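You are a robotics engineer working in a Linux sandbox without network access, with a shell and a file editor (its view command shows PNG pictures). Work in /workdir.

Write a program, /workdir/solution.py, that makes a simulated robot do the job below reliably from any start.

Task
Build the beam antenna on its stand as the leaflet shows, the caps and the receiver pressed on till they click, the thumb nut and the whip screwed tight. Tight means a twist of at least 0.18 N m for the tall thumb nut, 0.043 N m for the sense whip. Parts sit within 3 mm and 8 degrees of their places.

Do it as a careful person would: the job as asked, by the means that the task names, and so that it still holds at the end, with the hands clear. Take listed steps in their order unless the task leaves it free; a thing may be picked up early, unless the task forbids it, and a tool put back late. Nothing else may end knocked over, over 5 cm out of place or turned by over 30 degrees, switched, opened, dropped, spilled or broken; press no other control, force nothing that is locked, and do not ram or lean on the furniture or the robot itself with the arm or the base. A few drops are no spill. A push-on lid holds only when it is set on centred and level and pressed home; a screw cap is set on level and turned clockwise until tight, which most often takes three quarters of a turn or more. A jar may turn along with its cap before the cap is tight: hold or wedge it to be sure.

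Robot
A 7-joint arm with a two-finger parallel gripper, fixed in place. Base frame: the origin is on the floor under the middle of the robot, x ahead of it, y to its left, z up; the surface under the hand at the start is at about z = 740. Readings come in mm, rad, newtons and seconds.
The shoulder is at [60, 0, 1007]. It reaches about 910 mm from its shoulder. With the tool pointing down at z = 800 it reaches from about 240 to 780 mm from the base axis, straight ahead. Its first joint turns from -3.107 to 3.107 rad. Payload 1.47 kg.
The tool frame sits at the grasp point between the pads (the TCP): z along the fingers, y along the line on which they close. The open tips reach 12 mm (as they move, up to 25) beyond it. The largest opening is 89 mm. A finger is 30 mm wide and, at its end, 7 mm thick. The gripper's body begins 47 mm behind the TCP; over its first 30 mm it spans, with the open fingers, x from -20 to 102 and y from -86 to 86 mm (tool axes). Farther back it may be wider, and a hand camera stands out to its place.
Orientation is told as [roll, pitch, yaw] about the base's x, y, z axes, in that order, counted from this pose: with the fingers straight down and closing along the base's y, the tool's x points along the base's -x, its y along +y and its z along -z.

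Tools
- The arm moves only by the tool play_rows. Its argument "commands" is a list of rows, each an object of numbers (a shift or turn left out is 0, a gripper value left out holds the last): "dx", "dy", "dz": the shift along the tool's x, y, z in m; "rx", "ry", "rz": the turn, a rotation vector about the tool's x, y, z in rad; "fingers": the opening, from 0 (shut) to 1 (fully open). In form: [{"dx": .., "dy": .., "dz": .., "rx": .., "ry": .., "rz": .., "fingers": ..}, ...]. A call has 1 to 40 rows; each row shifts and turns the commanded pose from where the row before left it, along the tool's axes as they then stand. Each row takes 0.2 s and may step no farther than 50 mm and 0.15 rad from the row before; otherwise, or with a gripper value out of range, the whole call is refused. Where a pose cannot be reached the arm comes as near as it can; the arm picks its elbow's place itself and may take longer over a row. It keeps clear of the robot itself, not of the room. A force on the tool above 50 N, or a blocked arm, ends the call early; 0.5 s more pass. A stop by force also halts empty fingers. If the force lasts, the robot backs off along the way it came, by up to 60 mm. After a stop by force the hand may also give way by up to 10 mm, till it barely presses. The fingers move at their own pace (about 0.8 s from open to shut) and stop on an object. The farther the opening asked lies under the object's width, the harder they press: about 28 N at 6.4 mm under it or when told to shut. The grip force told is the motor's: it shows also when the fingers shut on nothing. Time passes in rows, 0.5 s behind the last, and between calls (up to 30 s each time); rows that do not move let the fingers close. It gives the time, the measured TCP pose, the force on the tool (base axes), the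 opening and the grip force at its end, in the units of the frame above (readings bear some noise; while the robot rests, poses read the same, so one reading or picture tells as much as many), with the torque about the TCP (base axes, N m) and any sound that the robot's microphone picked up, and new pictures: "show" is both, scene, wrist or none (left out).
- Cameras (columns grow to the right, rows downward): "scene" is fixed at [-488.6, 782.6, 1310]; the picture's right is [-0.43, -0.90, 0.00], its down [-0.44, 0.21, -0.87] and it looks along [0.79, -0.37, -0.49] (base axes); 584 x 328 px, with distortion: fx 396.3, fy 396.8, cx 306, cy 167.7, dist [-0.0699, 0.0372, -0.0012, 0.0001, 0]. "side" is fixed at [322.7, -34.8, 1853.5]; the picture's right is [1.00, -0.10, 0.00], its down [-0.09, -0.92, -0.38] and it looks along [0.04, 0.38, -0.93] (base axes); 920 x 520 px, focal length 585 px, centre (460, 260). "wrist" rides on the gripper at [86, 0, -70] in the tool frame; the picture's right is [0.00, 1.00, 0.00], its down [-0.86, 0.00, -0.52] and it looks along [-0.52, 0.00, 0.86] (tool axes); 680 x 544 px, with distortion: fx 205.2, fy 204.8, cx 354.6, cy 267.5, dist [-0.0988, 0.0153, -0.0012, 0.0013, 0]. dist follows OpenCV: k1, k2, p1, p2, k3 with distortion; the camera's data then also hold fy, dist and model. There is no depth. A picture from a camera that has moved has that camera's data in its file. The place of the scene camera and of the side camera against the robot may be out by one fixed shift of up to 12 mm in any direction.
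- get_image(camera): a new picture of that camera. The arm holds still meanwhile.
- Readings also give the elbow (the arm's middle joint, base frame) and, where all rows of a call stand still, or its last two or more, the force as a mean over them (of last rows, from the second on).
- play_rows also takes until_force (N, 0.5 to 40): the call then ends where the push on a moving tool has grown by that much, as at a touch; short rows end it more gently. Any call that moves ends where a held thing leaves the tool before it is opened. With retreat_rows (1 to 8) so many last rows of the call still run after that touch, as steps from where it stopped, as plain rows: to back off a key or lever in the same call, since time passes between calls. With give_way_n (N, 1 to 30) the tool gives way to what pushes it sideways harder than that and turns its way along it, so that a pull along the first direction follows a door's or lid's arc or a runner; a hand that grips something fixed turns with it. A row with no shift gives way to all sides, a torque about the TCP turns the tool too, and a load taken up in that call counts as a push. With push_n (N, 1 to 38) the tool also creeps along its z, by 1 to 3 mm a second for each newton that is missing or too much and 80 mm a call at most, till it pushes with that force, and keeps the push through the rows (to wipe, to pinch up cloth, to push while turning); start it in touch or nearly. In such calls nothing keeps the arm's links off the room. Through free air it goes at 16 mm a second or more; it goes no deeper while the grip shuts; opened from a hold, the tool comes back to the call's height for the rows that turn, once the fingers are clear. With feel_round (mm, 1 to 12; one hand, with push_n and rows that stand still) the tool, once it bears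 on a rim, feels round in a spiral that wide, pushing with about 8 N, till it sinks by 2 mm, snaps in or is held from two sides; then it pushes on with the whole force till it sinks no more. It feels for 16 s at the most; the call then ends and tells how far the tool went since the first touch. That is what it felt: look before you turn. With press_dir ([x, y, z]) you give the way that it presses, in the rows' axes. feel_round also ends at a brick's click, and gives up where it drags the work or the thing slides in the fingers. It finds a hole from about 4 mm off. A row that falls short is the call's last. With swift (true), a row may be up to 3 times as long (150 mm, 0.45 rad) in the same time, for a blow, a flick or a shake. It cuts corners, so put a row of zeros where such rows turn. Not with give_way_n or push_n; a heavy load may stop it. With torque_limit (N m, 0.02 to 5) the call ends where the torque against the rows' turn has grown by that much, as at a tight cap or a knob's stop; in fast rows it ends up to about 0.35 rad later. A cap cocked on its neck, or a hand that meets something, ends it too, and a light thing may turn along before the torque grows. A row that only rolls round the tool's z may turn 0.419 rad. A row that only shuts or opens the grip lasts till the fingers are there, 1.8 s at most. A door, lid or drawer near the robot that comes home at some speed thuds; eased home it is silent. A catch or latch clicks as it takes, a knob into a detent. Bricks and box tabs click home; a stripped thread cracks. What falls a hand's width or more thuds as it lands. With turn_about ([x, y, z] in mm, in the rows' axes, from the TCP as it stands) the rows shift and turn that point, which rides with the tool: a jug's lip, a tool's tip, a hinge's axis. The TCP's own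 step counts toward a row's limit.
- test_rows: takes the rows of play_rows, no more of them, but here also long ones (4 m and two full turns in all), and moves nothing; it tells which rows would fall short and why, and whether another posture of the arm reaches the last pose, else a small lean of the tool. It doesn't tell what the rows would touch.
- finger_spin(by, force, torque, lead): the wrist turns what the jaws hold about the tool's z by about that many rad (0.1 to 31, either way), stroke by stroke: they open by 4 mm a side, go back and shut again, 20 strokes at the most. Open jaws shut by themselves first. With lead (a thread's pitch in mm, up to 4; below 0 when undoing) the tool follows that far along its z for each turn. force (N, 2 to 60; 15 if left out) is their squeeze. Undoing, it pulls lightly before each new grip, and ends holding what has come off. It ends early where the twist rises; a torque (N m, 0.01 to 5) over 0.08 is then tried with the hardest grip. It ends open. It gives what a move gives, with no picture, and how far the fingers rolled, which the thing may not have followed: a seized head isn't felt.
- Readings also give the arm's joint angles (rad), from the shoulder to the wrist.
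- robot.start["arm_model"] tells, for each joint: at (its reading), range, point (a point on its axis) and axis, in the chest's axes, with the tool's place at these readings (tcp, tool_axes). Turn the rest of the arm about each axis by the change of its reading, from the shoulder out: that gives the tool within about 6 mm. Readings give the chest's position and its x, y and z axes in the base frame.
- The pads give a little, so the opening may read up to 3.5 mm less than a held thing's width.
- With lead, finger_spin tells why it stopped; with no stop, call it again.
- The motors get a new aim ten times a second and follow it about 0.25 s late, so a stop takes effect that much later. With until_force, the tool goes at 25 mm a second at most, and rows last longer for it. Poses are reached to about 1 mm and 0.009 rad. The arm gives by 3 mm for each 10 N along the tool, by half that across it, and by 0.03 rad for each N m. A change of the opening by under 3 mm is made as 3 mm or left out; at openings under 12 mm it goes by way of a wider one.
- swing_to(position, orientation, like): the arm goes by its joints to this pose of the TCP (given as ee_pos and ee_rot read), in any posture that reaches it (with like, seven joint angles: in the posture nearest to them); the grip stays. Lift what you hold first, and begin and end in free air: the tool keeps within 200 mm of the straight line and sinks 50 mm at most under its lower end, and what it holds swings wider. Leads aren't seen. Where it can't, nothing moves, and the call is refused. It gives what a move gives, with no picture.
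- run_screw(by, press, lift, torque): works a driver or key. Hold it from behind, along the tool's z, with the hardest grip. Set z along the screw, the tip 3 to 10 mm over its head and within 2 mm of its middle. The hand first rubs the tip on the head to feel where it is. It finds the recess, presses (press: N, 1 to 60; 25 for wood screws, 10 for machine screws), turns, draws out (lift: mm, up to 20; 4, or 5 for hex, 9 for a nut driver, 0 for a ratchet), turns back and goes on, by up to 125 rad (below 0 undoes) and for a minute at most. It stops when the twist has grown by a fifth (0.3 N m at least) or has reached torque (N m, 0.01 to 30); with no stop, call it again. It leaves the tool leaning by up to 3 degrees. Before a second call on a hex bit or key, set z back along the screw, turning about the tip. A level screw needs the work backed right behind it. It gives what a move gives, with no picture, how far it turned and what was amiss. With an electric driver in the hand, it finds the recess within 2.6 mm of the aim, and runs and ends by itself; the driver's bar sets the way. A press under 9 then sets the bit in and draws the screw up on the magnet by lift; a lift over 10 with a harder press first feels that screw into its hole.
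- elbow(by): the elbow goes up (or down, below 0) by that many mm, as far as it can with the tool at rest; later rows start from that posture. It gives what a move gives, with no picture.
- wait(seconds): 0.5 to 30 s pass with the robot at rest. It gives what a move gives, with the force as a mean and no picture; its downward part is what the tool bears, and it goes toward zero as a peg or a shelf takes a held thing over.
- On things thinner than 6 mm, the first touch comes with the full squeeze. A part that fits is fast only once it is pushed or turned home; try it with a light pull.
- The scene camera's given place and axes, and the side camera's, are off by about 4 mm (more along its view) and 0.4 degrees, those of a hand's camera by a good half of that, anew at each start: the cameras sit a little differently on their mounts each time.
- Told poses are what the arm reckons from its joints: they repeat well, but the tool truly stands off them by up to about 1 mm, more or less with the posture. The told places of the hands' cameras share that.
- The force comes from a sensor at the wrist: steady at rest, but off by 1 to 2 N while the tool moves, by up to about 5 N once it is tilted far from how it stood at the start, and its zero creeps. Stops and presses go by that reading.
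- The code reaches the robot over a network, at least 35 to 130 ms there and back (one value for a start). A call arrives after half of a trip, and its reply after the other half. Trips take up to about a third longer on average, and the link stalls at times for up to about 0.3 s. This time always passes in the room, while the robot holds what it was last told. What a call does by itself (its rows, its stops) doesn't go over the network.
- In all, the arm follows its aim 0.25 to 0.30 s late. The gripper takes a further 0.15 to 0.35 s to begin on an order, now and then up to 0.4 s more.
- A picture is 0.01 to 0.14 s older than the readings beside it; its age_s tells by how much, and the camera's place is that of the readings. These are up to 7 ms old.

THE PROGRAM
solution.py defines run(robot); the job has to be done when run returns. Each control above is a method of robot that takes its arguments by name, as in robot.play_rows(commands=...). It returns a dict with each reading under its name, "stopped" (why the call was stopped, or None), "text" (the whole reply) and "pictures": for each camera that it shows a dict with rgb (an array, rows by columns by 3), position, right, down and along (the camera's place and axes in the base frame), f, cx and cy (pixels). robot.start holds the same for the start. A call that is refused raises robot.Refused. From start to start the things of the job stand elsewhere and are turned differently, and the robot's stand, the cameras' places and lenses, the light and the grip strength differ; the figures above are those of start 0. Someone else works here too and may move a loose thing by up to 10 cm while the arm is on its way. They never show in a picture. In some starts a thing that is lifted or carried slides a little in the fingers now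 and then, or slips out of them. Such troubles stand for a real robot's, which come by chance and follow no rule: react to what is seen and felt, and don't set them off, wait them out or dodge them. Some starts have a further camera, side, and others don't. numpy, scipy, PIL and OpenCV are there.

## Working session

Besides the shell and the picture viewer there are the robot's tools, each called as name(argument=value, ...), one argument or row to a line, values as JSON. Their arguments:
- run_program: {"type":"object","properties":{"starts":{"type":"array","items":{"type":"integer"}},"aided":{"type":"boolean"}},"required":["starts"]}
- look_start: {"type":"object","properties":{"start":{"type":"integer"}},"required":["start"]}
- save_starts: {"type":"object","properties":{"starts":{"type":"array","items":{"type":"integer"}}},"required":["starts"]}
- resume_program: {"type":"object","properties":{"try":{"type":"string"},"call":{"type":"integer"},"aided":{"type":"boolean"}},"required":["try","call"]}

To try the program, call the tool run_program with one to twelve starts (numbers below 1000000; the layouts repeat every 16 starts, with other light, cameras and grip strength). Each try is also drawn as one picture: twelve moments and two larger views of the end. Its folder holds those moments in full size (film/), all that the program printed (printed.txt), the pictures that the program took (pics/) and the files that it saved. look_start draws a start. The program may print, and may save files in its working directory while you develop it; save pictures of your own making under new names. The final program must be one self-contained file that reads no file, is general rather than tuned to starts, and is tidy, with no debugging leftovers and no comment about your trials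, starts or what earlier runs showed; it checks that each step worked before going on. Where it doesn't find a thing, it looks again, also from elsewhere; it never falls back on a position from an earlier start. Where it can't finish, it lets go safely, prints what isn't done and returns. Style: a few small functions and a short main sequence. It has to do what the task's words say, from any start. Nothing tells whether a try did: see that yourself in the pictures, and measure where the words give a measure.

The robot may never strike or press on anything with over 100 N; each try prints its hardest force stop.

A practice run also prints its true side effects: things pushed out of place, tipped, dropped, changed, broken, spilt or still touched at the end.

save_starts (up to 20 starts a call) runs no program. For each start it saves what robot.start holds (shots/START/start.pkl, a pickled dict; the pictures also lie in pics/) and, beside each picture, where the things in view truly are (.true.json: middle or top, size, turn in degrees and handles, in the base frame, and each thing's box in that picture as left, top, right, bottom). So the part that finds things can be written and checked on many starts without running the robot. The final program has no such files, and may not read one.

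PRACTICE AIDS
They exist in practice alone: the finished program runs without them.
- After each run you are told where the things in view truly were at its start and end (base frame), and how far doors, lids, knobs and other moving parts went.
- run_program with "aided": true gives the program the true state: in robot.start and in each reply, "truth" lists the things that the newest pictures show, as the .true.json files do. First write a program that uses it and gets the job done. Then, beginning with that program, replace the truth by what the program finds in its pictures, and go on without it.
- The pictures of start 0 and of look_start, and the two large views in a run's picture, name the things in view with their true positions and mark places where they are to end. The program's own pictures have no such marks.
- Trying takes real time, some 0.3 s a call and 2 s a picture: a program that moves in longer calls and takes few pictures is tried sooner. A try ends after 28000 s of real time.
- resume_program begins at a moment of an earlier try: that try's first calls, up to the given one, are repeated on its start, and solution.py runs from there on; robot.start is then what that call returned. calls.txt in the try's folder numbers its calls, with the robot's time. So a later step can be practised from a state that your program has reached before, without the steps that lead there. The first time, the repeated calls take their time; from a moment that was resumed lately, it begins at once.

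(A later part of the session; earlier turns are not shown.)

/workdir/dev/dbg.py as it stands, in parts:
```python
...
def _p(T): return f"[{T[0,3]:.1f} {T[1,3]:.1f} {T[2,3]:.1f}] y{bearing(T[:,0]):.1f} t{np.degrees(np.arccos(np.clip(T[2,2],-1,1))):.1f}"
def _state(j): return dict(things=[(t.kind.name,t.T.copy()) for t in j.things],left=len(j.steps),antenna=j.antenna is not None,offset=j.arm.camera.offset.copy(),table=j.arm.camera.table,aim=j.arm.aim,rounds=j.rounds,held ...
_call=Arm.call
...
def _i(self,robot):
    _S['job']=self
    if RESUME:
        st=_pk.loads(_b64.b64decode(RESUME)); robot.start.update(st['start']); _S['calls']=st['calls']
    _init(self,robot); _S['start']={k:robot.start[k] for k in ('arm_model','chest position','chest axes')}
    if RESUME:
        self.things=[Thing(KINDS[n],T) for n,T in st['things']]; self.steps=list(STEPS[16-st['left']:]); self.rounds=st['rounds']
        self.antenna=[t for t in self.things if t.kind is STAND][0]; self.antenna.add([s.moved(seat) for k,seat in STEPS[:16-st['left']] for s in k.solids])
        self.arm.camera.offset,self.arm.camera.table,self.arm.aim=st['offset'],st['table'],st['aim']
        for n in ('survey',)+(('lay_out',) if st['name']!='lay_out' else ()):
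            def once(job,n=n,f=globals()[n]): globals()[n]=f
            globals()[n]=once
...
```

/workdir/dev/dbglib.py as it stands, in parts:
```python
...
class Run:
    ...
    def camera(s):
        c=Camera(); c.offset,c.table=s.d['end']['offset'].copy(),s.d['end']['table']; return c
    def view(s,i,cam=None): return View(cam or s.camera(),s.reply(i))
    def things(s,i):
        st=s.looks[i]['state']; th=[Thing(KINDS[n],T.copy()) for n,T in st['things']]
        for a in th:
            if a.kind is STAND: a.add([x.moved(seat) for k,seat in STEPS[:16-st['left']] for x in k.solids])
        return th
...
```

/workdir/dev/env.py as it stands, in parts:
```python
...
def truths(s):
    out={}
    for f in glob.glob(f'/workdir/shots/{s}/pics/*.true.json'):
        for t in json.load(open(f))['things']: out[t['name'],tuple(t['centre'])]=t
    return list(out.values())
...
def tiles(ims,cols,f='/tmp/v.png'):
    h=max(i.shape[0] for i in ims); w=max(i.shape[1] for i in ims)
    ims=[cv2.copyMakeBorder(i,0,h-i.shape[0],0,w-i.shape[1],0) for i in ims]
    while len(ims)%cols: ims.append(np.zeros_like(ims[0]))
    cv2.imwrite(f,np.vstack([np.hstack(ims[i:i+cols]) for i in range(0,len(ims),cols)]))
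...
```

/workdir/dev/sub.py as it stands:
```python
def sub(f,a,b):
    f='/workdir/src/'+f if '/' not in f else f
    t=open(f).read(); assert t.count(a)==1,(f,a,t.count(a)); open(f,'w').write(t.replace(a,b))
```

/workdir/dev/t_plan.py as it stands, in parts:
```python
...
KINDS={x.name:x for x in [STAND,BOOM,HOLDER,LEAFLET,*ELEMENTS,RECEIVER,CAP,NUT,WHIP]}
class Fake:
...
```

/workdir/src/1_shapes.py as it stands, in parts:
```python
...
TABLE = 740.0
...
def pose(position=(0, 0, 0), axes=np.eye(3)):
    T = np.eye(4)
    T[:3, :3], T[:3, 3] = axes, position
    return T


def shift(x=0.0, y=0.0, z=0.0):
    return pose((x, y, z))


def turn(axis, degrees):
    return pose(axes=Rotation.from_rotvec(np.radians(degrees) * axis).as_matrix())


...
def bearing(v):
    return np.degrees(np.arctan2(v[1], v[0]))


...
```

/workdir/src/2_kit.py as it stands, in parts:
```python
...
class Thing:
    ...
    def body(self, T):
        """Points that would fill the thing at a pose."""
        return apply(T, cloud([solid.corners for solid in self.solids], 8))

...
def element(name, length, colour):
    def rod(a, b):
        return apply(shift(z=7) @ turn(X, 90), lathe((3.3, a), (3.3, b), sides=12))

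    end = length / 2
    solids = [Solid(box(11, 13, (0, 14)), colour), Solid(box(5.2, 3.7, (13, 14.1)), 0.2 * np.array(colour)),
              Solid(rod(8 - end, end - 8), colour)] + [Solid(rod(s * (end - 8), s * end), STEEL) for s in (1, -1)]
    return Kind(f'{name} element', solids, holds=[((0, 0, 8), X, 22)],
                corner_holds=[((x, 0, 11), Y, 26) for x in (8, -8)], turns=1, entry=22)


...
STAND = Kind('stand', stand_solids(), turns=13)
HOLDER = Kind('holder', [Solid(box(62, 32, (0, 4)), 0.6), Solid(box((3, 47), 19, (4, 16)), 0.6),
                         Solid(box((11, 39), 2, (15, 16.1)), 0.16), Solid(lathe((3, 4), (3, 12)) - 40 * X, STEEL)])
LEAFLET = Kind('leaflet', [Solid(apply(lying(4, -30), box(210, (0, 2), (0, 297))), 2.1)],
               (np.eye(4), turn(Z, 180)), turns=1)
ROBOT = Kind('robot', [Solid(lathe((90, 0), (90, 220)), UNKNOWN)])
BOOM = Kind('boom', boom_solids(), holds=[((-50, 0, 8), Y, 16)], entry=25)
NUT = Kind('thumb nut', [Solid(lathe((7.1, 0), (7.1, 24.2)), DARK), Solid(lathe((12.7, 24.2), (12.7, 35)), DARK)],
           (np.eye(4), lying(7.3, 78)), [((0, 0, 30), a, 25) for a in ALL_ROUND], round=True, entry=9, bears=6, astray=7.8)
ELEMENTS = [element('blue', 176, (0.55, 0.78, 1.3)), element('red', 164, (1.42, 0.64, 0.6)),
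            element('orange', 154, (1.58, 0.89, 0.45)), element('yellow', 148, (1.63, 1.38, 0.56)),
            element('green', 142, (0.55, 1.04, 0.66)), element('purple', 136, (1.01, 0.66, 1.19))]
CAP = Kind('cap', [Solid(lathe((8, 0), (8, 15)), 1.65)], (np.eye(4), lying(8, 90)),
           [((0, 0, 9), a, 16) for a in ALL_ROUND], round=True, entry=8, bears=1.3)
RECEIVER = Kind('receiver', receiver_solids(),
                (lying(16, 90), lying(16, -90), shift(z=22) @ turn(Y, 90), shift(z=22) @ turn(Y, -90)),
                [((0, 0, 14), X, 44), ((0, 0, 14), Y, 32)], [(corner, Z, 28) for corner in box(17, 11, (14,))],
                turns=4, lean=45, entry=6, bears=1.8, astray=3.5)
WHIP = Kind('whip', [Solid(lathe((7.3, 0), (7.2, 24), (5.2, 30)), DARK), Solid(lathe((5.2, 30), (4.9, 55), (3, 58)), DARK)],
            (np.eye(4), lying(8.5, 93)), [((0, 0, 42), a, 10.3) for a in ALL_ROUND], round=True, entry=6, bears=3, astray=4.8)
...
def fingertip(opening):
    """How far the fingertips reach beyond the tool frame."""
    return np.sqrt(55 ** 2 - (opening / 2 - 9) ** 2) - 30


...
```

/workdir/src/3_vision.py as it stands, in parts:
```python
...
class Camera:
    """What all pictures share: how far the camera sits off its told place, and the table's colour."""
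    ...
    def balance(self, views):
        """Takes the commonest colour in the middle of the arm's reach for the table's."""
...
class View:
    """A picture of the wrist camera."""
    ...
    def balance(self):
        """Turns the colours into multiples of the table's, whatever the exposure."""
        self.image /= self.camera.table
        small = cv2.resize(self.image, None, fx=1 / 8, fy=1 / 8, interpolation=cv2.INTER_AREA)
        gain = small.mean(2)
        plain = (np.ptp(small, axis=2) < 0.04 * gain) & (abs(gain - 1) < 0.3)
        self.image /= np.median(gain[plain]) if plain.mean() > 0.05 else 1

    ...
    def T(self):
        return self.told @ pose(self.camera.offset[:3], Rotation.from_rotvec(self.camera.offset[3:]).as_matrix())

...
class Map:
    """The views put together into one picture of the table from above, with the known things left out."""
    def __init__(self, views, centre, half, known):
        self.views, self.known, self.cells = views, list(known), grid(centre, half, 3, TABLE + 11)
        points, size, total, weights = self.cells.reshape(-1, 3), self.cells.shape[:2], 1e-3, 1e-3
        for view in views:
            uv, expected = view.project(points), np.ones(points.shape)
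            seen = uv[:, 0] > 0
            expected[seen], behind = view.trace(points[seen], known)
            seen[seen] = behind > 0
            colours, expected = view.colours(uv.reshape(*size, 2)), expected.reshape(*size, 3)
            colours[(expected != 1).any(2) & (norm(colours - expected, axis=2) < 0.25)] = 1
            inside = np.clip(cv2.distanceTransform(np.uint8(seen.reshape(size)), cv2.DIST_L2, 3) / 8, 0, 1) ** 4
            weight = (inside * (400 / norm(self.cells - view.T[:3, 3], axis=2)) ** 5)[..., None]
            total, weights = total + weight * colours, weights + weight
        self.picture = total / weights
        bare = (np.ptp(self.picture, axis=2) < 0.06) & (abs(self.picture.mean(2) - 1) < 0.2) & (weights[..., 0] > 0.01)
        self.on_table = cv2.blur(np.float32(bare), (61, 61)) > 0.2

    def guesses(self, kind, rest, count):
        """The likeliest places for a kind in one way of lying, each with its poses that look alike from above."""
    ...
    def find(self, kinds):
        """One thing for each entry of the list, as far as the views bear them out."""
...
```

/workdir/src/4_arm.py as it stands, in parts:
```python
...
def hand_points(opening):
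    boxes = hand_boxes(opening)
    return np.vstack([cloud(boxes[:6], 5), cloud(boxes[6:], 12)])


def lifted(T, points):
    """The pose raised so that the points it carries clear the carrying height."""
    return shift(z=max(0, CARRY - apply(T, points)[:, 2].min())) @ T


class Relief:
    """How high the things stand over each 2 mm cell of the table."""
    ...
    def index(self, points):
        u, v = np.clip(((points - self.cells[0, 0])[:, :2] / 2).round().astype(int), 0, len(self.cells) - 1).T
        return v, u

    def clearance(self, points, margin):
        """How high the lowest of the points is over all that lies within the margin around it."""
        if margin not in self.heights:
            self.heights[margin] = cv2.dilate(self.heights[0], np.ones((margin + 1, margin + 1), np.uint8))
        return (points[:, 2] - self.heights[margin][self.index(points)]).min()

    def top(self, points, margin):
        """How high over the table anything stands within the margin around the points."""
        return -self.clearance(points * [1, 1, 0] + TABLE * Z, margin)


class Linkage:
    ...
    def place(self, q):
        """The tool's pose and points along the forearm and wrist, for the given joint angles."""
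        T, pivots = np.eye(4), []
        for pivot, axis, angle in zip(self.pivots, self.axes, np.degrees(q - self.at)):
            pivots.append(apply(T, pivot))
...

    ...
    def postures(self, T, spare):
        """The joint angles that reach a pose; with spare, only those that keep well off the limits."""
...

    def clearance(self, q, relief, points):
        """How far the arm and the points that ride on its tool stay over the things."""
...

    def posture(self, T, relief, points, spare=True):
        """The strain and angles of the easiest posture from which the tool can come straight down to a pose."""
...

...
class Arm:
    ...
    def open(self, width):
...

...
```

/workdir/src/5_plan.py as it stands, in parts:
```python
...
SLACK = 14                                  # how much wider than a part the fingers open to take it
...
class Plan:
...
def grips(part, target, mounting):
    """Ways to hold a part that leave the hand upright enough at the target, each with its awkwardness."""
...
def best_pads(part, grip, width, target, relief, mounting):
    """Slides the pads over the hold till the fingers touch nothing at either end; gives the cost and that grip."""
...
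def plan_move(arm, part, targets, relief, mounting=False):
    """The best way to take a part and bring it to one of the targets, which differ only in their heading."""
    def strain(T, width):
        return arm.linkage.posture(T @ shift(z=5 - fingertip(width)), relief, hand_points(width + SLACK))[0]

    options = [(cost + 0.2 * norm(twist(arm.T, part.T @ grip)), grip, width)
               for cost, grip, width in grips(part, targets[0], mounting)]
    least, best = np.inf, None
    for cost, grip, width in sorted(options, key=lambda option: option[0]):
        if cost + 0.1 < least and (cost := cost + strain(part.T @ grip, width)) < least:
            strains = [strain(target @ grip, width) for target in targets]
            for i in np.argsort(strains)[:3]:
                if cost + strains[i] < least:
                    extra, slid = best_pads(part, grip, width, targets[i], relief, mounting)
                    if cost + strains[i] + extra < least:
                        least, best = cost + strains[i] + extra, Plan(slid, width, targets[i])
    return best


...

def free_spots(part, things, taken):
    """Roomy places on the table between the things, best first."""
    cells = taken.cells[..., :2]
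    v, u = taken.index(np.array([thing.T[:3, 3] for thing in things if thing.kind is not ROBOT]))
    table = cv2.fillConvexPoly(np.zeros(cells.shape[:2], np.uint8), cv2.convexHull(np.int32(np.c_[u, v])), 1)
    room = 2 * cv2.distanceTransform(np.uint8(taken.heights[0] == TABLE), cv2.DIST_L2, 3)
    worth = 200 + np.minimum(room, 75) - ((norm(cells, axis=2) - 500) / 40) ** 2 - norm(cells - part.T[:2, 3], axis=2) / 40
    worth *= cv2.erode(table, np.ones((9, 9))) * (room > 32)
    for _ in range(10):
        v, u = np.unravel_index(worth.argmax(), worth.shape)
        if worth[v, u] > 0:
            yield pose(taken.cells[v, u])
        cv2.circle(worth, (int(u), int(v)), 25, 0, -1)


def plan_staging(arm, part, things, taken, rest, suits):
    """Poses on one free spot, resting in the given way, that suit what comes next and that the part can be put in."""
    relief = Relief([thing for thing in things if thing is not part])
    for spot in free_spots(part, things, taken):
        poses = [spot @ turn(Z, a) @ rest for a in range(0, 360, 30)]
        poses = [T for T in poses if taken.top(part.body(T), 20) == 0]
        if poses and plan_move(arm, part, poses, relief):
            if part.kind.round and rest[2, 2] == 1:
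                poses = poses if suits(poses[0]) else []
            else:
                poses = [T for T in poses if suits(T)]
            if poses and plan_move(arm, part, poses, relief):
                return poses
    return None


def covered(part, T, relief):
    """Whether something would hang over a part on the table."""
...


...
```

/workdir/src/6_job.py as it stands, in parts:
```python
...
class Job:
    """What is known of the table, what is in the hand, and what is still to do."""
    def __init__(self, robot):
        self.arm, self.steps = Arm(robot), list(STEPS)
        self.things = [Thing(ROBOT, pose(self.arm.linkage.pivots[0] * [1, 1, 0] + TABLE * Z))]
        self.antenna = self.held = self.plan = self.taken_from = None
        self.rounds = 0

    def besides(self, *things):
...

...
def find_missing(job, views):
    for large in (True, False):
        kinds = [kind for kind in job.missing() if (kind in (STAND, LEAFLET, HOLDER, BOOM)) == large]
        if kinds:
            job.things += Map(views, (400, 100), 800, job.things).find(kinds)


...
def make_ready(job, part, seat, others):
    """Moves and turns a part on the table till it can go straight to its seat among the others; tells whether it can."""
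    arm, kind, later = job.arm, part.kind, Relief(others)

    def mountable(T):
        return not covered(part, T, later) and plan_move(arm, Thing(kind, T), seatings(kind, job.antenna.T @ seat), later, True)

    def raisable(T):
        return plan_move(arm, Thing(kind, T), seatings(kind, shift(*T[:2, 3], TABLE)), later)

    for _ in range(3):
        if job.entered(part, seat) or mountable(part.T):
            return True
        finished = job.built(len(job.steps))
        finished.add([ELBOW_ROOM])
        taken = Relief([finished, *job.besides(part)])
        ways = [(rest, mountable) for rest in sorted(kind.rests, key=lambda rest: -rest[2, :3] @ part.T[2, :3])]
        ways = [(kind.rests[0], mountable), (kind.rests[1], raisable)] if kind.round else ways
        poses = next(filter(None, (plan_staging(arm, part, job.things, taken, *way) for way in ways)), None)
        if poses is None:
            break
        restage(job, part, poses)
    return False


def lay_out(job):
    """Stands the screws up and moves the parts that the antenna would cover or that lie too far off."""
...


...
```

View /tmp/v.png

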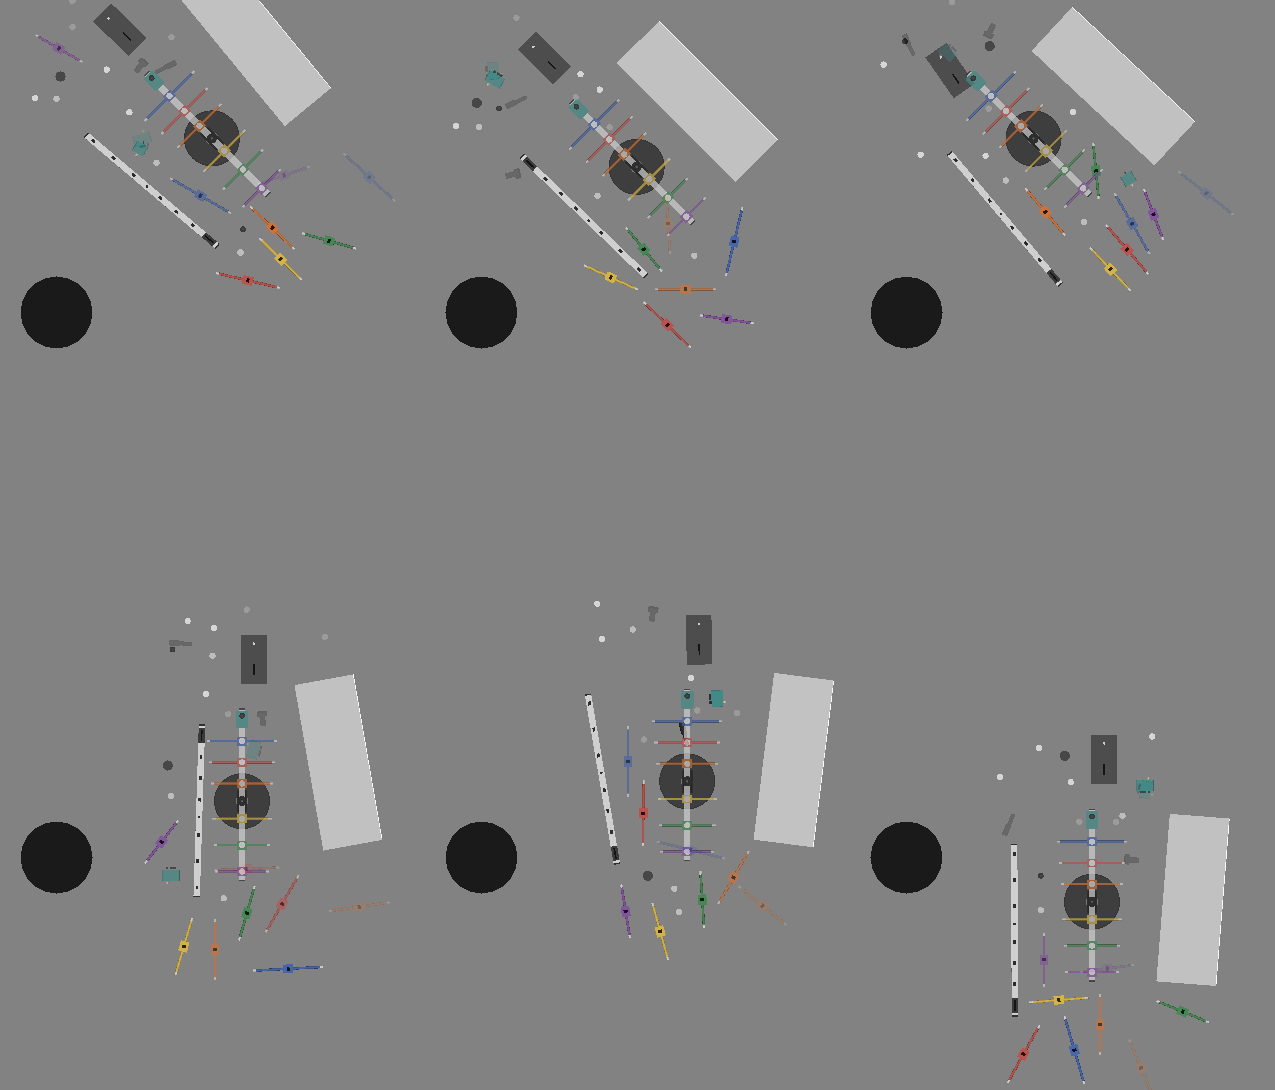

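```bash
cd /workdir; cat > /tmp/d.py <<'P'
import sys; args=sys.argv[1:]; sys.argv=sys.argv[:1]
exec(open('/workdir/dev/t_plan.py').read())
def load(s):
    st=pickle.load(open(f'/workdir/data/survey{s}.pkl','rb'))[0]; job=Job(Fake(st))
    job.things+=[Thing(KINDS[n],T) for n,T in pickle.load(open(f'/workdir/data/found{s}.pkl','rb'))]
    if s==8: job.things.append(Thing(CAP,shift(*max([t['centre'] for t in truths(8) if 'cap' in t['name']],key=lambda c:norm(c[:2]))[:2],TABLE)))
    if s==0: job.things.append(Thing(ELEMENTS[0],shift(842,338,TABLE)@turn(Z,47)))
    a=job.antenna=[t for t in job.things if t.kind is STAND][0]; lf=[t for t in job.things if t.kind is LEAFLET][0]
    a.T=pose(a.T[:3,3])@turn(Z,45*round(bearing(lf.T[:,1])/45)-90); return job
def why(s,kind,near=(0,0),N=10):
    job=load(s)
    part=min([t for t in job.things if t.kind is kind],key=lambda t:norm(t.T[:2,3]-near))
    relief=Relief(job.besides(part)); tg=part.T; print(s,part.kind.name,part.T[:3,3],part.T[2,:3],bearing(part.T[:,0]),'covered',covered(part,part.T,relief)); L=job.arm.linkage; n=0
    for cost,grip,w in sorted(grips(part,tg,False),key=lambda g:g[0]):
        g=grip@shift(z=5-fingertip(w)); T=part.T@g; pts=hand_points(w+14); qs=L.postures(T,0)
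        if len(qs) and n<N:
            n+=1; tops=L.postures(lifted(T,pts),0)
            print('  ',round(cost,2),w,'x',T[:3,0],qs[0],'wrist',round(relief.clearance(L.place(qs[0])[1],50)),[(round(t[3]-.4,2),round(L.clearance(t,relief,pts))) for t in tops],round(L.posture(T,relief,pts)[0],2),round(best_pads(part,grip,w,shift(400,0,1000),relief,False)[0],2))
if args: exec(args[0])
P
python3 /tmp/d.py "why(15,ELEMENTS[4],N=16);why(10,RECEIVER);why(10,WHIP);why(6,ELEMENTS[4],N=5);why(0,ELEMENTS[0]);print([ (t['name'],t['centre'],t['yaw']) for t in truths(0) if 'blue' in t['name'] or 'elem' in t['name']])" | sed 's/np.float64//g'
```

```text
15 green element [ 750.53 -385.32  740.34] [ 0. -0.  1.] 67.7578174457128 covered False
   0.5 22 x [-0.86  0.35 -0.38] [-0.52  1.14 -0.    0.99  0.09  0.62  2.95] wrist 65 [((0.53), 17)] inf inf
   0.5 22 x [ 0.86 -0.35  0.38] [-0.52  1.14 -0.    0.99  0.09  0.62 -0.19] wrist 65 [((0.53), 17)] inf inf
   0.89 22 x [-0.8   0.33 -0.5 ] [-0.51  1.06 -0.    1.21  0.18  0.36  2.86] wrist 86 [((0.81), 18)] inf inf
   0.89 22 x [ 0.8  -0.33  0.5 ] [-0.51  1.06 -0.    1.21  0.18  0.36 -0.28] wrist 86 [((0.81), 18)] inf inf
   1.39 22 x [-0.73  0.3  -0.61] [-0.49  1.04 -0.    1.33  0.46  0.14  2.61] wrist 105 [((0.99), 29)] 0.66 inf
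   1.39 22 x [ 0.73 -0.3   0.61] [-0.49  1.04 -0.    1.33  0.46  0.14 -0.53] wrist 105 [((0.99), 29)] 0.18 inf
   2.0 22 x [-0.65  0.27 -0.71] [-0.43  1.06 -0.    1.29  1.22  0.03  1.89] wrist 115 [((1.09), 49)] 0.62 inf
   2.0 22 x [ 0.65 -0.27  0.71] [-0.43  1.06 -0.    1.29  1.22  0.03 -1.25] wrist 115 [((1.09), 36)] 0.24 inf
   2.72 22 x [-0.56  0.23 -0.79] [-0.62  1.11 -0.    1.42 -0.57 -0.34 -2.74] wrist 101 [((0.31), 58), ((1.09), 58)] inf inf
   2.72 22 x [ 0.56 -0.23  0.79] [-0.44  1.08 -0.    1.16  2.1   0.05 -2.13] wrist 112 [((1.05), 33), ((0.4), 32)] inf inf
   3.56 22 x [-0.46  0.19 -0.87] [-0.6   1.16 -0.    1.45 -0.36 -0.54 -2.94] wrist 63 [((1.14), 68), ((0.99), 68)] inf inf
   3.56 22 x [ 0.46 -0.19  0.87] [-0.5   1.06 -0.    1.22  2.66  0.2  -2.72] wrist 79 [((0.94), 28), ((1.19), 28)] inf inf
10 receiver [634.91 397.14 756.34] [0. 1. 0.] 90.9258301723272 covered False
   0.0 44 x [-1.   -0.02 -0.  ] [ 0.59  1.14  0.    0.82  0.    1.18 -2.56] wrist 170 [] inf 0.0
   0.0 44 x [1.   0.02 0.  ] [0.59 1.14 0.   0.82 0.   1.18 0.58] wrist 170 [] inf 0.0
   0.06 44 x [-0.99 -0.02 -0.13] [ 0.62  0.99  0.    1.13 -0.09  0.92 -2.49] wrist 168 [((0.61), 135)] 0.66 0.0
   0.06 44 x [0.99 0.02 0.13] [ 0.62  0.99  0.    1.13 -0.09  0.92  0.65] wrist 168 [((0.61), 135)] 0.31 0.0
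   0.22 44 x [-0.97 -0.02 -0.26] [ 0.63  0.9   0.    1.33 -0.23  0.71 -2.37] wrist 164 [((0.85), 135)] 0.53 0.0
   0.22 44 x [0.97 0.02 0.26] [ 0.63  0.9   0.    1.33 -0.23  0.71  0.78] wrist 164 [((0.85), 135)] 0.21 0.0
   0.5 44 x [-0.92 -0.01 -0.38] [ 0.64  0.85  0.    1.47 -0.45  0.54 -2.17] wrist 157 [((1.03), 135)] 0.46 0.0
   0.5 44 x [0.92 0.01 0.38] [ 0.64  0.85  0.    1.47 -0.45  0.54  0.97] wrist 157 [((1.03), 135)] 0.19 0.0
   0.89 44 x [-0.87 -0.01 -0.5 ] [ 0.64  0.82  0.    1.55 -0.76  0.44 -1.88] wrist 147 [((1.16), 135)] 0.41 0.06
   0.89 44 x [0.87 0.01 0.5 ] [ 0.64  0.82  0.    1.55 -0.76  0.44  1.26] wrist 147 [((1.16), 135)] 0.21 0.06
10 whip [560.06 336.34 748.61] [-0.    1.   -0.05] 14.36651883846359 covered False
   0.0 10.3 x [-0.25  0.97  0.  ] [ 0.53  0.66  0.    1.72  0.    0.76 -1.3 ] wrist 161 [((1.22), 120)] 0.19 0.69
   0.0 10.3 x [ 0.25 -0.97 -0.  ] [0.53 0.66 0.   1.72 0.   0.76 1.85] wrist 161 [((1.22), 120)] 0.29 inf
   0.06 10.3 x [-0.25  0.96 -0.13] [ 0.57  0.69  0.    1.66 -0.17  0.84 -1.14] wrist 160 [((1.16), 124)] 0.18 1.27
   0.06 10.3 x [-0.25  0.96  0.13] [ 0.49  0.64  0.    1.76  0.19  0.72 -1.48] wrist 159 [((1.27), 120)] 0.2 1.32
   0.06 10.3 x [ 0.25 -0.96 -0.13] [0.49 0.64 0.   1.76 0.19 0.72 1.66] wrist 159 [((1.27), 120)] 0.26 inf
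   0.06 10.3 x [ 0.25 -0.96  0.13] [ 0.57  0.69  0.    1.66 -0.17  0.84  2.  ] wrist 160 [((1.16), 123)] 0.33 1.27
   0.22 10.3 x [-0.24  0.94 -0.26] [ 0.61  0.73  0.    1.59 -0.3   0.94 -1.01] wrist 155 [((1.09), 127)] 0.18 1.88
   0.22 10.3 x [-0.24  0.94  0.26] [ 0.45  0.64  0.    1.78  0.4   0.71 -1.67] wrist 109 [((1.3), 120)] 0.23 inf
   0.22 10.3 x [ 0.24 -0.94 -0.26] [0.45 0.64 0.   1.78 0.4  0.71 1.47] wrist 109 [((1.3), 107)] 0.24 inf
   0.22 10.3 x [ 0.24 -0.94  0.26] [ 0.61  0.73  0.    1.59 -0.3   0.94  2.13] wrist 155 [((1.09), 127)] 0.36 1.88
6 green element [533.63 353.97 739.95] [-0. -0.  1.] 5.531128701938884 covered False
   0.0 22 x [-0.1  1.  -0. ] [ 0.64  0.66  0.    1.71  0.    0.77 -1.03] wrist 178 [((1.21), 135)] 0.15 0.25
   0.0 22 x [ 0.1 -1.   0. ] [0.64 0.66 0.   1.71 0.   0.77 2.12] wrist 178 [((1.21), 135)] 0.36 0.25
   0.06 22 x [-0.1   0.99 -0.13] [ 0.68  0.71  0.    1.61 -0.14  0.9  -0.9 ] wrist 176 [((1.1), 135)] 0.16 0.69
   0.06 22 x [-0.1   0.99  0.13] [ 0.61  0.62  0.    1.79  0.18  0.67 -1.2 ] wrist 176 [((1.31), 135)] 0.16 0.69
   0.06 22 x [ 0.1  -0.99 -0.13] [0.61 0.62 0.   1.79 0.18 0.67 1.94] wrist 176 [((1.31), 135)] 0.32 0.69
0 blue element [842. 338. 740.] [0. 0. 1.] 46.99999999999999 covered False
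   2.89 26 x [-0.54 -0.58 -0.61] [0.36 1.35 0.   0.7  0.54 0.56 2.3 ] wrist 146 [((0.36), 135)] 2.04 1.28
   2.89 26 x [0.54 0.58 0.61] [ 0.36  1.35  0.    0.7   0.54  0.56 -0.85] wrist 146 [((0.36), 135)] 1.72 1.28
   3.5 26 x [-0.48 -0.52 -0.71] [0.37 1.39 0.   0.68 0.77 0.46 2.1 ] wrist 131 [((0.43), 135)] 2.32 inf
   3.5 26 x [0.48 0.52 0.71] [ 0.37  1.39  0.    0.68  0.77  0.46 -1.04] wrist 131 [((0.44), 135)] 2.05 1.38
   3.5 26 x [-0.48 -0.52 -0.71] [0.37 1.28 0.   0.87 0.89 0.4  1.96] wrist 131 [((0.59), 135)] 1.03 inf
   3.5 26 x [0.48 0.52 0.71] [ 0.37  1.28  0.    0.87  0.89  0.4  -1.18] wrist 131 [((0.59), 135)] 0.8 1.33
   4.22 26 x [-0.42 -0.45 -0.79] [0.38 1.35 0.   0.77 1.18 0.37 1.71] wrist 114 [((0.58), 135)] 1.4 inf
   4.22 26 x [0.42 0.45 0.79] [ 0.38  1.35  0.    0.77  1.18  0.37 -1.43] wrist 114 [((0.57), 135)] 1.26 1.32
   4.22 26 x [-0.42 -0.45 -0.79] [0.38 1.26 0.   0.91 1.31 0.36 1.57] wrist 100 [((0.69), 135)] 0.88 inf
   4.22 26 x [0.42 0.45 0.79] [ 0.38  1.26  0.    0.91  1.31  0.36 -1.57] wrist 100 [((0.69), 135)] 0.78 1.33
[('blue antenna element', [842.0, 338.0, 747.0], 47.0), ('red antenna element', [537.0, 80.0, 747.0], 77.0), ('orange antenna element', [598.0, 211.0, 747.0], 46.0), ('yellow antenna element', [619.0, 133.0, 747.0], 45.0), ('green antenna element', [740.0, 178.0, 747.0], -106.0), ('purple antenna element', [628.0, 342.0, 747.0], -71.0)]
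```

```bash
cd /workdir; python3 - <<'P'
exec(open('dev/sub.py').read())
sub('2_kit.py',"corner_holds=[((x, 0, 11), Y, 26) for x in (8, -8)], turns=1, entry=22)","corner_holds=[hold for s in (1, -1) for hold in (((8 * s, 0, 11), Y, 26), ((0, 45 * s, 7), X, 6.4))],\n                turns=1, entry=22)")
sub('5_plan.py','''    def strain(T, width):
        return arm.linkage.posture(T @ shift(z=5 - fingertip(width)), relief, hand_points(width + SLACK))[0]
''','''    def strain(T, width):
        return arm.linkage.posture(T @ shift(z=5 - fingertip(width)), relief, hand_points(width + SLACK))[0]

    def in_reach(T, width):
        return arm.linkage.posture(T, relief, hand_points(width + SLACK), spare=False)[1] is not None
''')
sub('5_plan.py','''                    if cost + strains[i] + extra < least:
''','''                    if cost + strains[i] + extra < least and all(in_reach(T @ slid, width) for T in (part.T, targets[i])):
''')
P
cat > /tmp/d2.py <<'P'
exec(open('/tmp/d.py').read().replace('if args: exec(args[0])',''))
s=int(args[0]); job=load(s); job.arm.lower=lambda *a:0; out=[]; job.arm.move=lambda *a:None; job.q=np.array([0,-.1,0,2.1,0,.95,0])
_ps=plan_staging
def plan_staging(arm,part,things,taken,rest,suits):
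    r=_ps(arm,part,things,taken,rest,suits)
    if r is None:
        relief=Relief([t for t in things if t is not part]); print('FAIL',part.kind.name,rest[2,:3])
        for spot in free_spots(part,things,taken):
            poses=[spot@turn(Z,a)@rest for a in range(0,360,30)]; p2=[T for T in poses if taken.top(part.body(T),20)==0]
            print('  ',spot[:2,3],len(p2),bool(p2 and plan_move(arm,part,p2,relief)),[i for i,T in enumerate(p2) if suits(T)] if not part.kind.round else p2 and bool(suits(p2[0])))
    return r
lay_out(job); print(out)
P
(python3 /tmp/d2.py 10 > /tmp/a.txt 2>&1 & python3 /tmp/d2.py 6 > /tmp/b.txt 2>&1; wait); cat /tmp/a.txt /tmp/b.txt
```

```text
FAIL thumb nut [0. 0. 1.]
   [476. -46.] 12 False True
   [426. 240.] 12 False True
   [526. -60.] 12 False True
   [406. 302.] 12 False True
   [438. 570.] 12 False True
   [488. 568.] 12 False False
   [ 544. -108.] 12 False True
   [418. 190.] 12 False True
   [ 560. -156.] 12 False True
   [420. 140.] 4 False True
FAIL receiver [0. 1. 0.]
   [528. -32.] 0 False []
   [386. 318.] 0 False []
   [470. 258.] 0 False []
   [466. 310.] 0 False []
   [446.  -4.] 0 False []
   [456. -92.] 0 False []
   [692. 112.] 3 True []
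   [418. 120.] 0 False []
   [426.  70.] 0 False []
   [686.  50.] 1 True []
FAIL receiver [1. 0. 0.]
   [528. -32.] 0 False []
   [386. 318.] 0 False []
   [470. 258.] 0 False []
   [466. 310.] 0 False []
   [446.  -4.] 0 False []
   [456. -92.] 0 False []
   [692. 112.] 6 False []
   [418. 120.] 0 False []
   [426.  70.] 0 False []
   [686.  50.] 3 False []
FAIL receiver [-1.  0.  0.]
   [528. -32.] 0 False []
   [386. 318.] 0 False []
   [470. 258.] 0 False []
   [466. 310.] 0 False []
   [446.  -4.] 0 False []
   [456. -92.] 0 False []
   [692. 112.] 6 True []
   [418. 120.] 0 False []
   [426.  70.] 0 False []
   [686.  50.] 3 True []
FAIL receiver [ 0. -1.  0.]
   [528. -32.] 0 False []
   [386. 318.] 0 False []
   [470. 258.] 0 False []
   [466. 310.] 0 False []
   [446.  -4.] 0 False []
   [456. -92.] 0 False []
   [692. 112.] 3 False []
   [418. 120.] 0 False []
   [426.  70.] 0 False []
   [686.  50.] 1 False []
FAIL whip [0. 0. 1.]
   [528. -32.] 12 False True
   [386. 318.] 12 False True
   [470. 258.] 4 False True
   [466. 310.] 4 False True
   [446.  -4.] 12 False True
   [456. -92.] 4 False True
   [418. 120.] 12 False True
   [690. 108.] 12 False True
   [426.  70.] 12 False True
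   [686.  50.] 12 False True
FAIL whip [ 0.    1.   -0.05]
   [528. -32.] 0 False []
   [386. 318.] 0 False []
   [470. 258.] 0 False []
   [466. 310.] 0 False []
   [446.  -4.] 0 False []
   [456. -92.] 0 False []
   [418. 120.] 0 False []
   [690. 108.] 3 True False
   [426.  70.] 0 False []
   [686.  50.] 2 True False
['*thumb[r765 t15/15 s-0 d6.5 w25]', '*thumb[r478 t23/55 s4 d6.5 w25]', '*blue[r584 t0/0 s-0 d5.0 w22]', '*orange[r772 t8/7 s-4 d5.0 w22]', '*cap[r703 t0/0 s0 d6.5 w16]', '*cap[r552 t0/0 s-0 d5.0 w16]', '*cap[r787 t8/7 s-4 d5.0 w16]']
FAIL green element [0. 0. 1.]
   [504. 226.] 0 False []
   [308. 330.] 0 False []
   [210. 432.] 0 False []
   [544. 258.] 0 False []
   [482. 166.] 0 False []
   [350. 254.] 0 False []
   [608. 346.] 0 False []
   [ 50. 598.] 0 False []
   [558. 410.] 0 False []
   [382. 214.] 0 False []
FAIL receiver [0. 1. 0.]
   [210. 432.] 0 False []
   [ 50. 598.] 0 False []
   [294. 370.] 0 False []
   [324. 288.] 0 False []
   [356. 246.] 0 False []
   [482. 166.] 0 False []
   [134. 380.] 0 False []
   [280. 614.] 0 False []
   [608. 346.] 3 True []
   [530. 194.] 0 False []
['*thumb[r772 t38/41 s-4 d5.0 w25]', '*blue[r862 t53/52 s-8 d3.0 w26]', '*cap[r575 t0/0 s-0 d5.0 w16]', '*cap[r795 t23/22 s-4 d3.0 w16]', '*receiver[r682 t45/45 s-0 d8.0 w28]', '*whip[r696 t45/48 s-12 d3.0 w10]']
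```

```bash
cd /workdir; cat > /tmp/m.py <<'P'
exec(open('/workdir/dev/dbglib.py').read())
ims=[]
for name in ('033_start1','033_start2','033_start3'):
    R=Run(name); cam=R.camera(); views=[R.view(i,cam) for i in range(5)]; th=R.things(8)
    m=Map(views,(400,100),800,th[:1])
    im=np.uint8(np.clip(np.nan_to_num(m.picture)*130,0,255))[::-1,:,::-1].copy()
    bare=(np.ptp(m.picture,axis=2)<0.06)&(abs(m.picture.mean(2)-1)<0.2)
    ims+=[im,np.uint8(np.dstack([bare,bare,m.on_table])*200)[::-1].copy()]
tiles(ims[::2]+ims[1::2],3)
P
python3 /tmp/m.py
```

```text
(no output)
```

View /tmp/v.png

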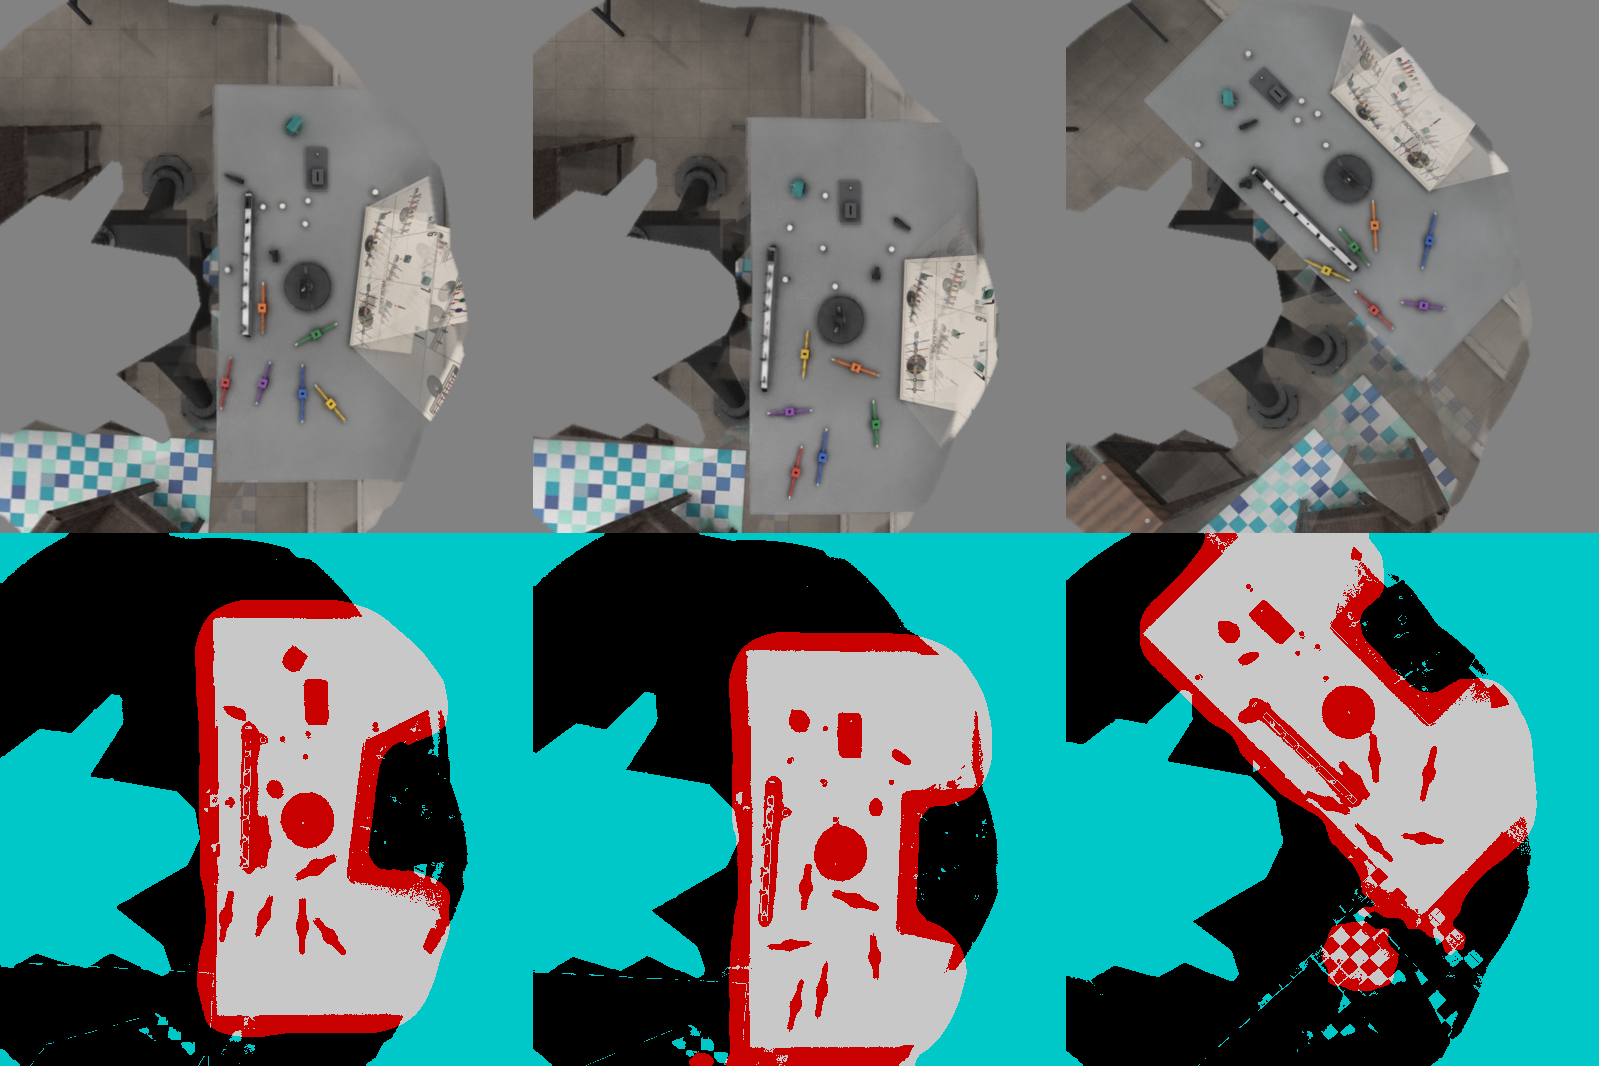

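```bash
cd /workdir; cat /tmp/all.sh; sed -n 1,30p dev/t_survey.py 2>/dev/null | cut -c1-220; python3 - <<'P'
exec(open('dev/sub.py').read())
sub('3_vision.py','''        self.on_table = cv2.blur(np.float32(bare), (61, 61)) > 0.2
''','''        self.on_table = cv2.blur(np.float32(bare), (61, 61)) > 0.2
        self.well_inside = self.cells[cv2.erode(np.uint8(bare), np.ones((31, 31))) > 0]
''')
sub('5_plan.py','''def free_spots(part, things, taken):
    """Roomy places on the table between the things, best first."""
    cells = taken.cells[..., :2]
    v, u = taken.index(np.array([thing.T[:3, 3] for thing in things if thing.kind is not ROBOT]))
    table = cv2.fillConvexPoly(np.zeros(cells.shape[:2], np.uint8), cv2.convexHull(np.int32(np.c_[u, v])), 1)
''','''def free_spots(part, table, taken):
    """Roomy places among the given points of the table, best first."""
    cells, (v, u) = taken.cells[..., :2], taken.index(table)
    inside = cv2.fillConvexPoly(np.zeros(cells.shape[:2], np.uint8), cv2.convexHull(np.int32(np.c_[u, v])), 1)
''')
sub('5_plan.py','''    worth *= cv2.erode(table, np.ones((9, 9))) * (room > 32)
    for _ in range(10):''','''    worth *= cv2.erode(inside, np.ones((9, 9))) * (room > 32)
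    for _ in range(16):''')
sub('5_plan.py','''def plan_staging(arm, part, things, taken, rest, suits):
    """Poses on one free spot, resting in the given way, that suit what comes next and that the part can be put in."""
    relief = Relief([thing for thing in things if thing is not part])
    for spot in free_spots(part, things, taken):
''','''def plan_staging(arm, part, relief, table, taken, rest, suits):
    """Poses on one free spot, resting in the given way, that suit what comes next and that the part can be put in."""
    for spot in free_spots(part, table, taken):
''')
sub('6_job.py','''        taken = Relief([finished, *job.besides(part)])
''','''        now, taken = Relief(job.besides(part)), Relief([finished, *job.besides(part)])
''')
sub('6_job.py',"plan_staging(arm, part, job.things, taken, *way)","plan_staging(arm, part, now, job.table, taken, *way)")
sub('6_job.py',"self.antenna = self.held = self.plan = self.taken_from = None","self.table = self.antenna = self.held = self.plan = self.taken_from = None")
sub('6_job.py','''            job.things += Map(views, (400, 100), 800, job.things).find(kinds)
''','''            chart = Map(views, (400, 100), 800, job.things)
            job.things += chart.find(kinds)
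            job.table = np.vstack([chart.well_inside, *[thing.T[:3, 3] for thing in job.things[1:]]])
''')
sub('/workdir/dev/dbg.py',"rounds=j.rounds,","rounds=j.rounds,surface=None if j.table is None else j.table[ConvexHull(j.table[:,:2]).vertices],")
sub('/workdir/dev/dbg.py',"self.rounds=st['rounds']","self.rounds=st['rounds']; self.table=st['surface']")
sub('/workdir/dev/t_plan.py',"job.q=np.array(","job.table=np.load(f'/workdir/data/table{s}.npy'); job.q=np.array(")
sub('/tmp/d.py',"; return job","; job.table=np.load(f'/workdir/data/table{s}.npy'); return job")
P
cat > /tmp/tb.py <<'P'
exec(open('/workdir/dev/env.py').read())
KINDS={x.name:x for x in [STAND,BOOM,HOLDER,LEAFLET,*ELEMENTS,RECEIVER,CAP,NUT,WHIP]}
ims=[]
for s in range(16):
    d=pickle.load(open(f'/workdir/data/survey{s}.pkl','rb')); cam=Camera(); views=[View(cam,r) for r in d[1:]]; cam.balance(views)
    th=[Thing(KINDS[n],T) for n,T in pickle.load(open(f'/workdir/data/found{s}.pkl','rb'))]
    m=Map(views,(400,100),800,[t for t in th if t.kind in (STAND,LEAFLET,HOLDER,BOOM)])
    P=np.vstack([m.well_inside,*[t.T[:3,3] for t in th]]); P=P[ConvexHull(P[:,:2]).vertices]; np.save(f'/workdir/data/table{s}.npy',P)
    im=np.uint8(np.clip(np.nan_to_num(m.picture)*130,0,255))[:,:,::-1].copy(); cv2.polylines(im,[np.int32((P-m.cells[0,0])[:,:2]/3)],True,(0,0,255),2)
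    ims.append(cv2.resize(im[::-1,100:],None,fx=.6,fy=.6))
tiles(ims,6)
P
python3 /tmp/tb.py
```

```text
cd /workdir; (python3 dev/t_find.py 0 2 4 6 8 10 12 14 > /tmp/a.txt &  python3 dev/t_find.py 1 3 5 7 9 11 13 15 > /tmp/b.txt; wait); sort -n /tmp/a.txt /tmp/b.txt
```

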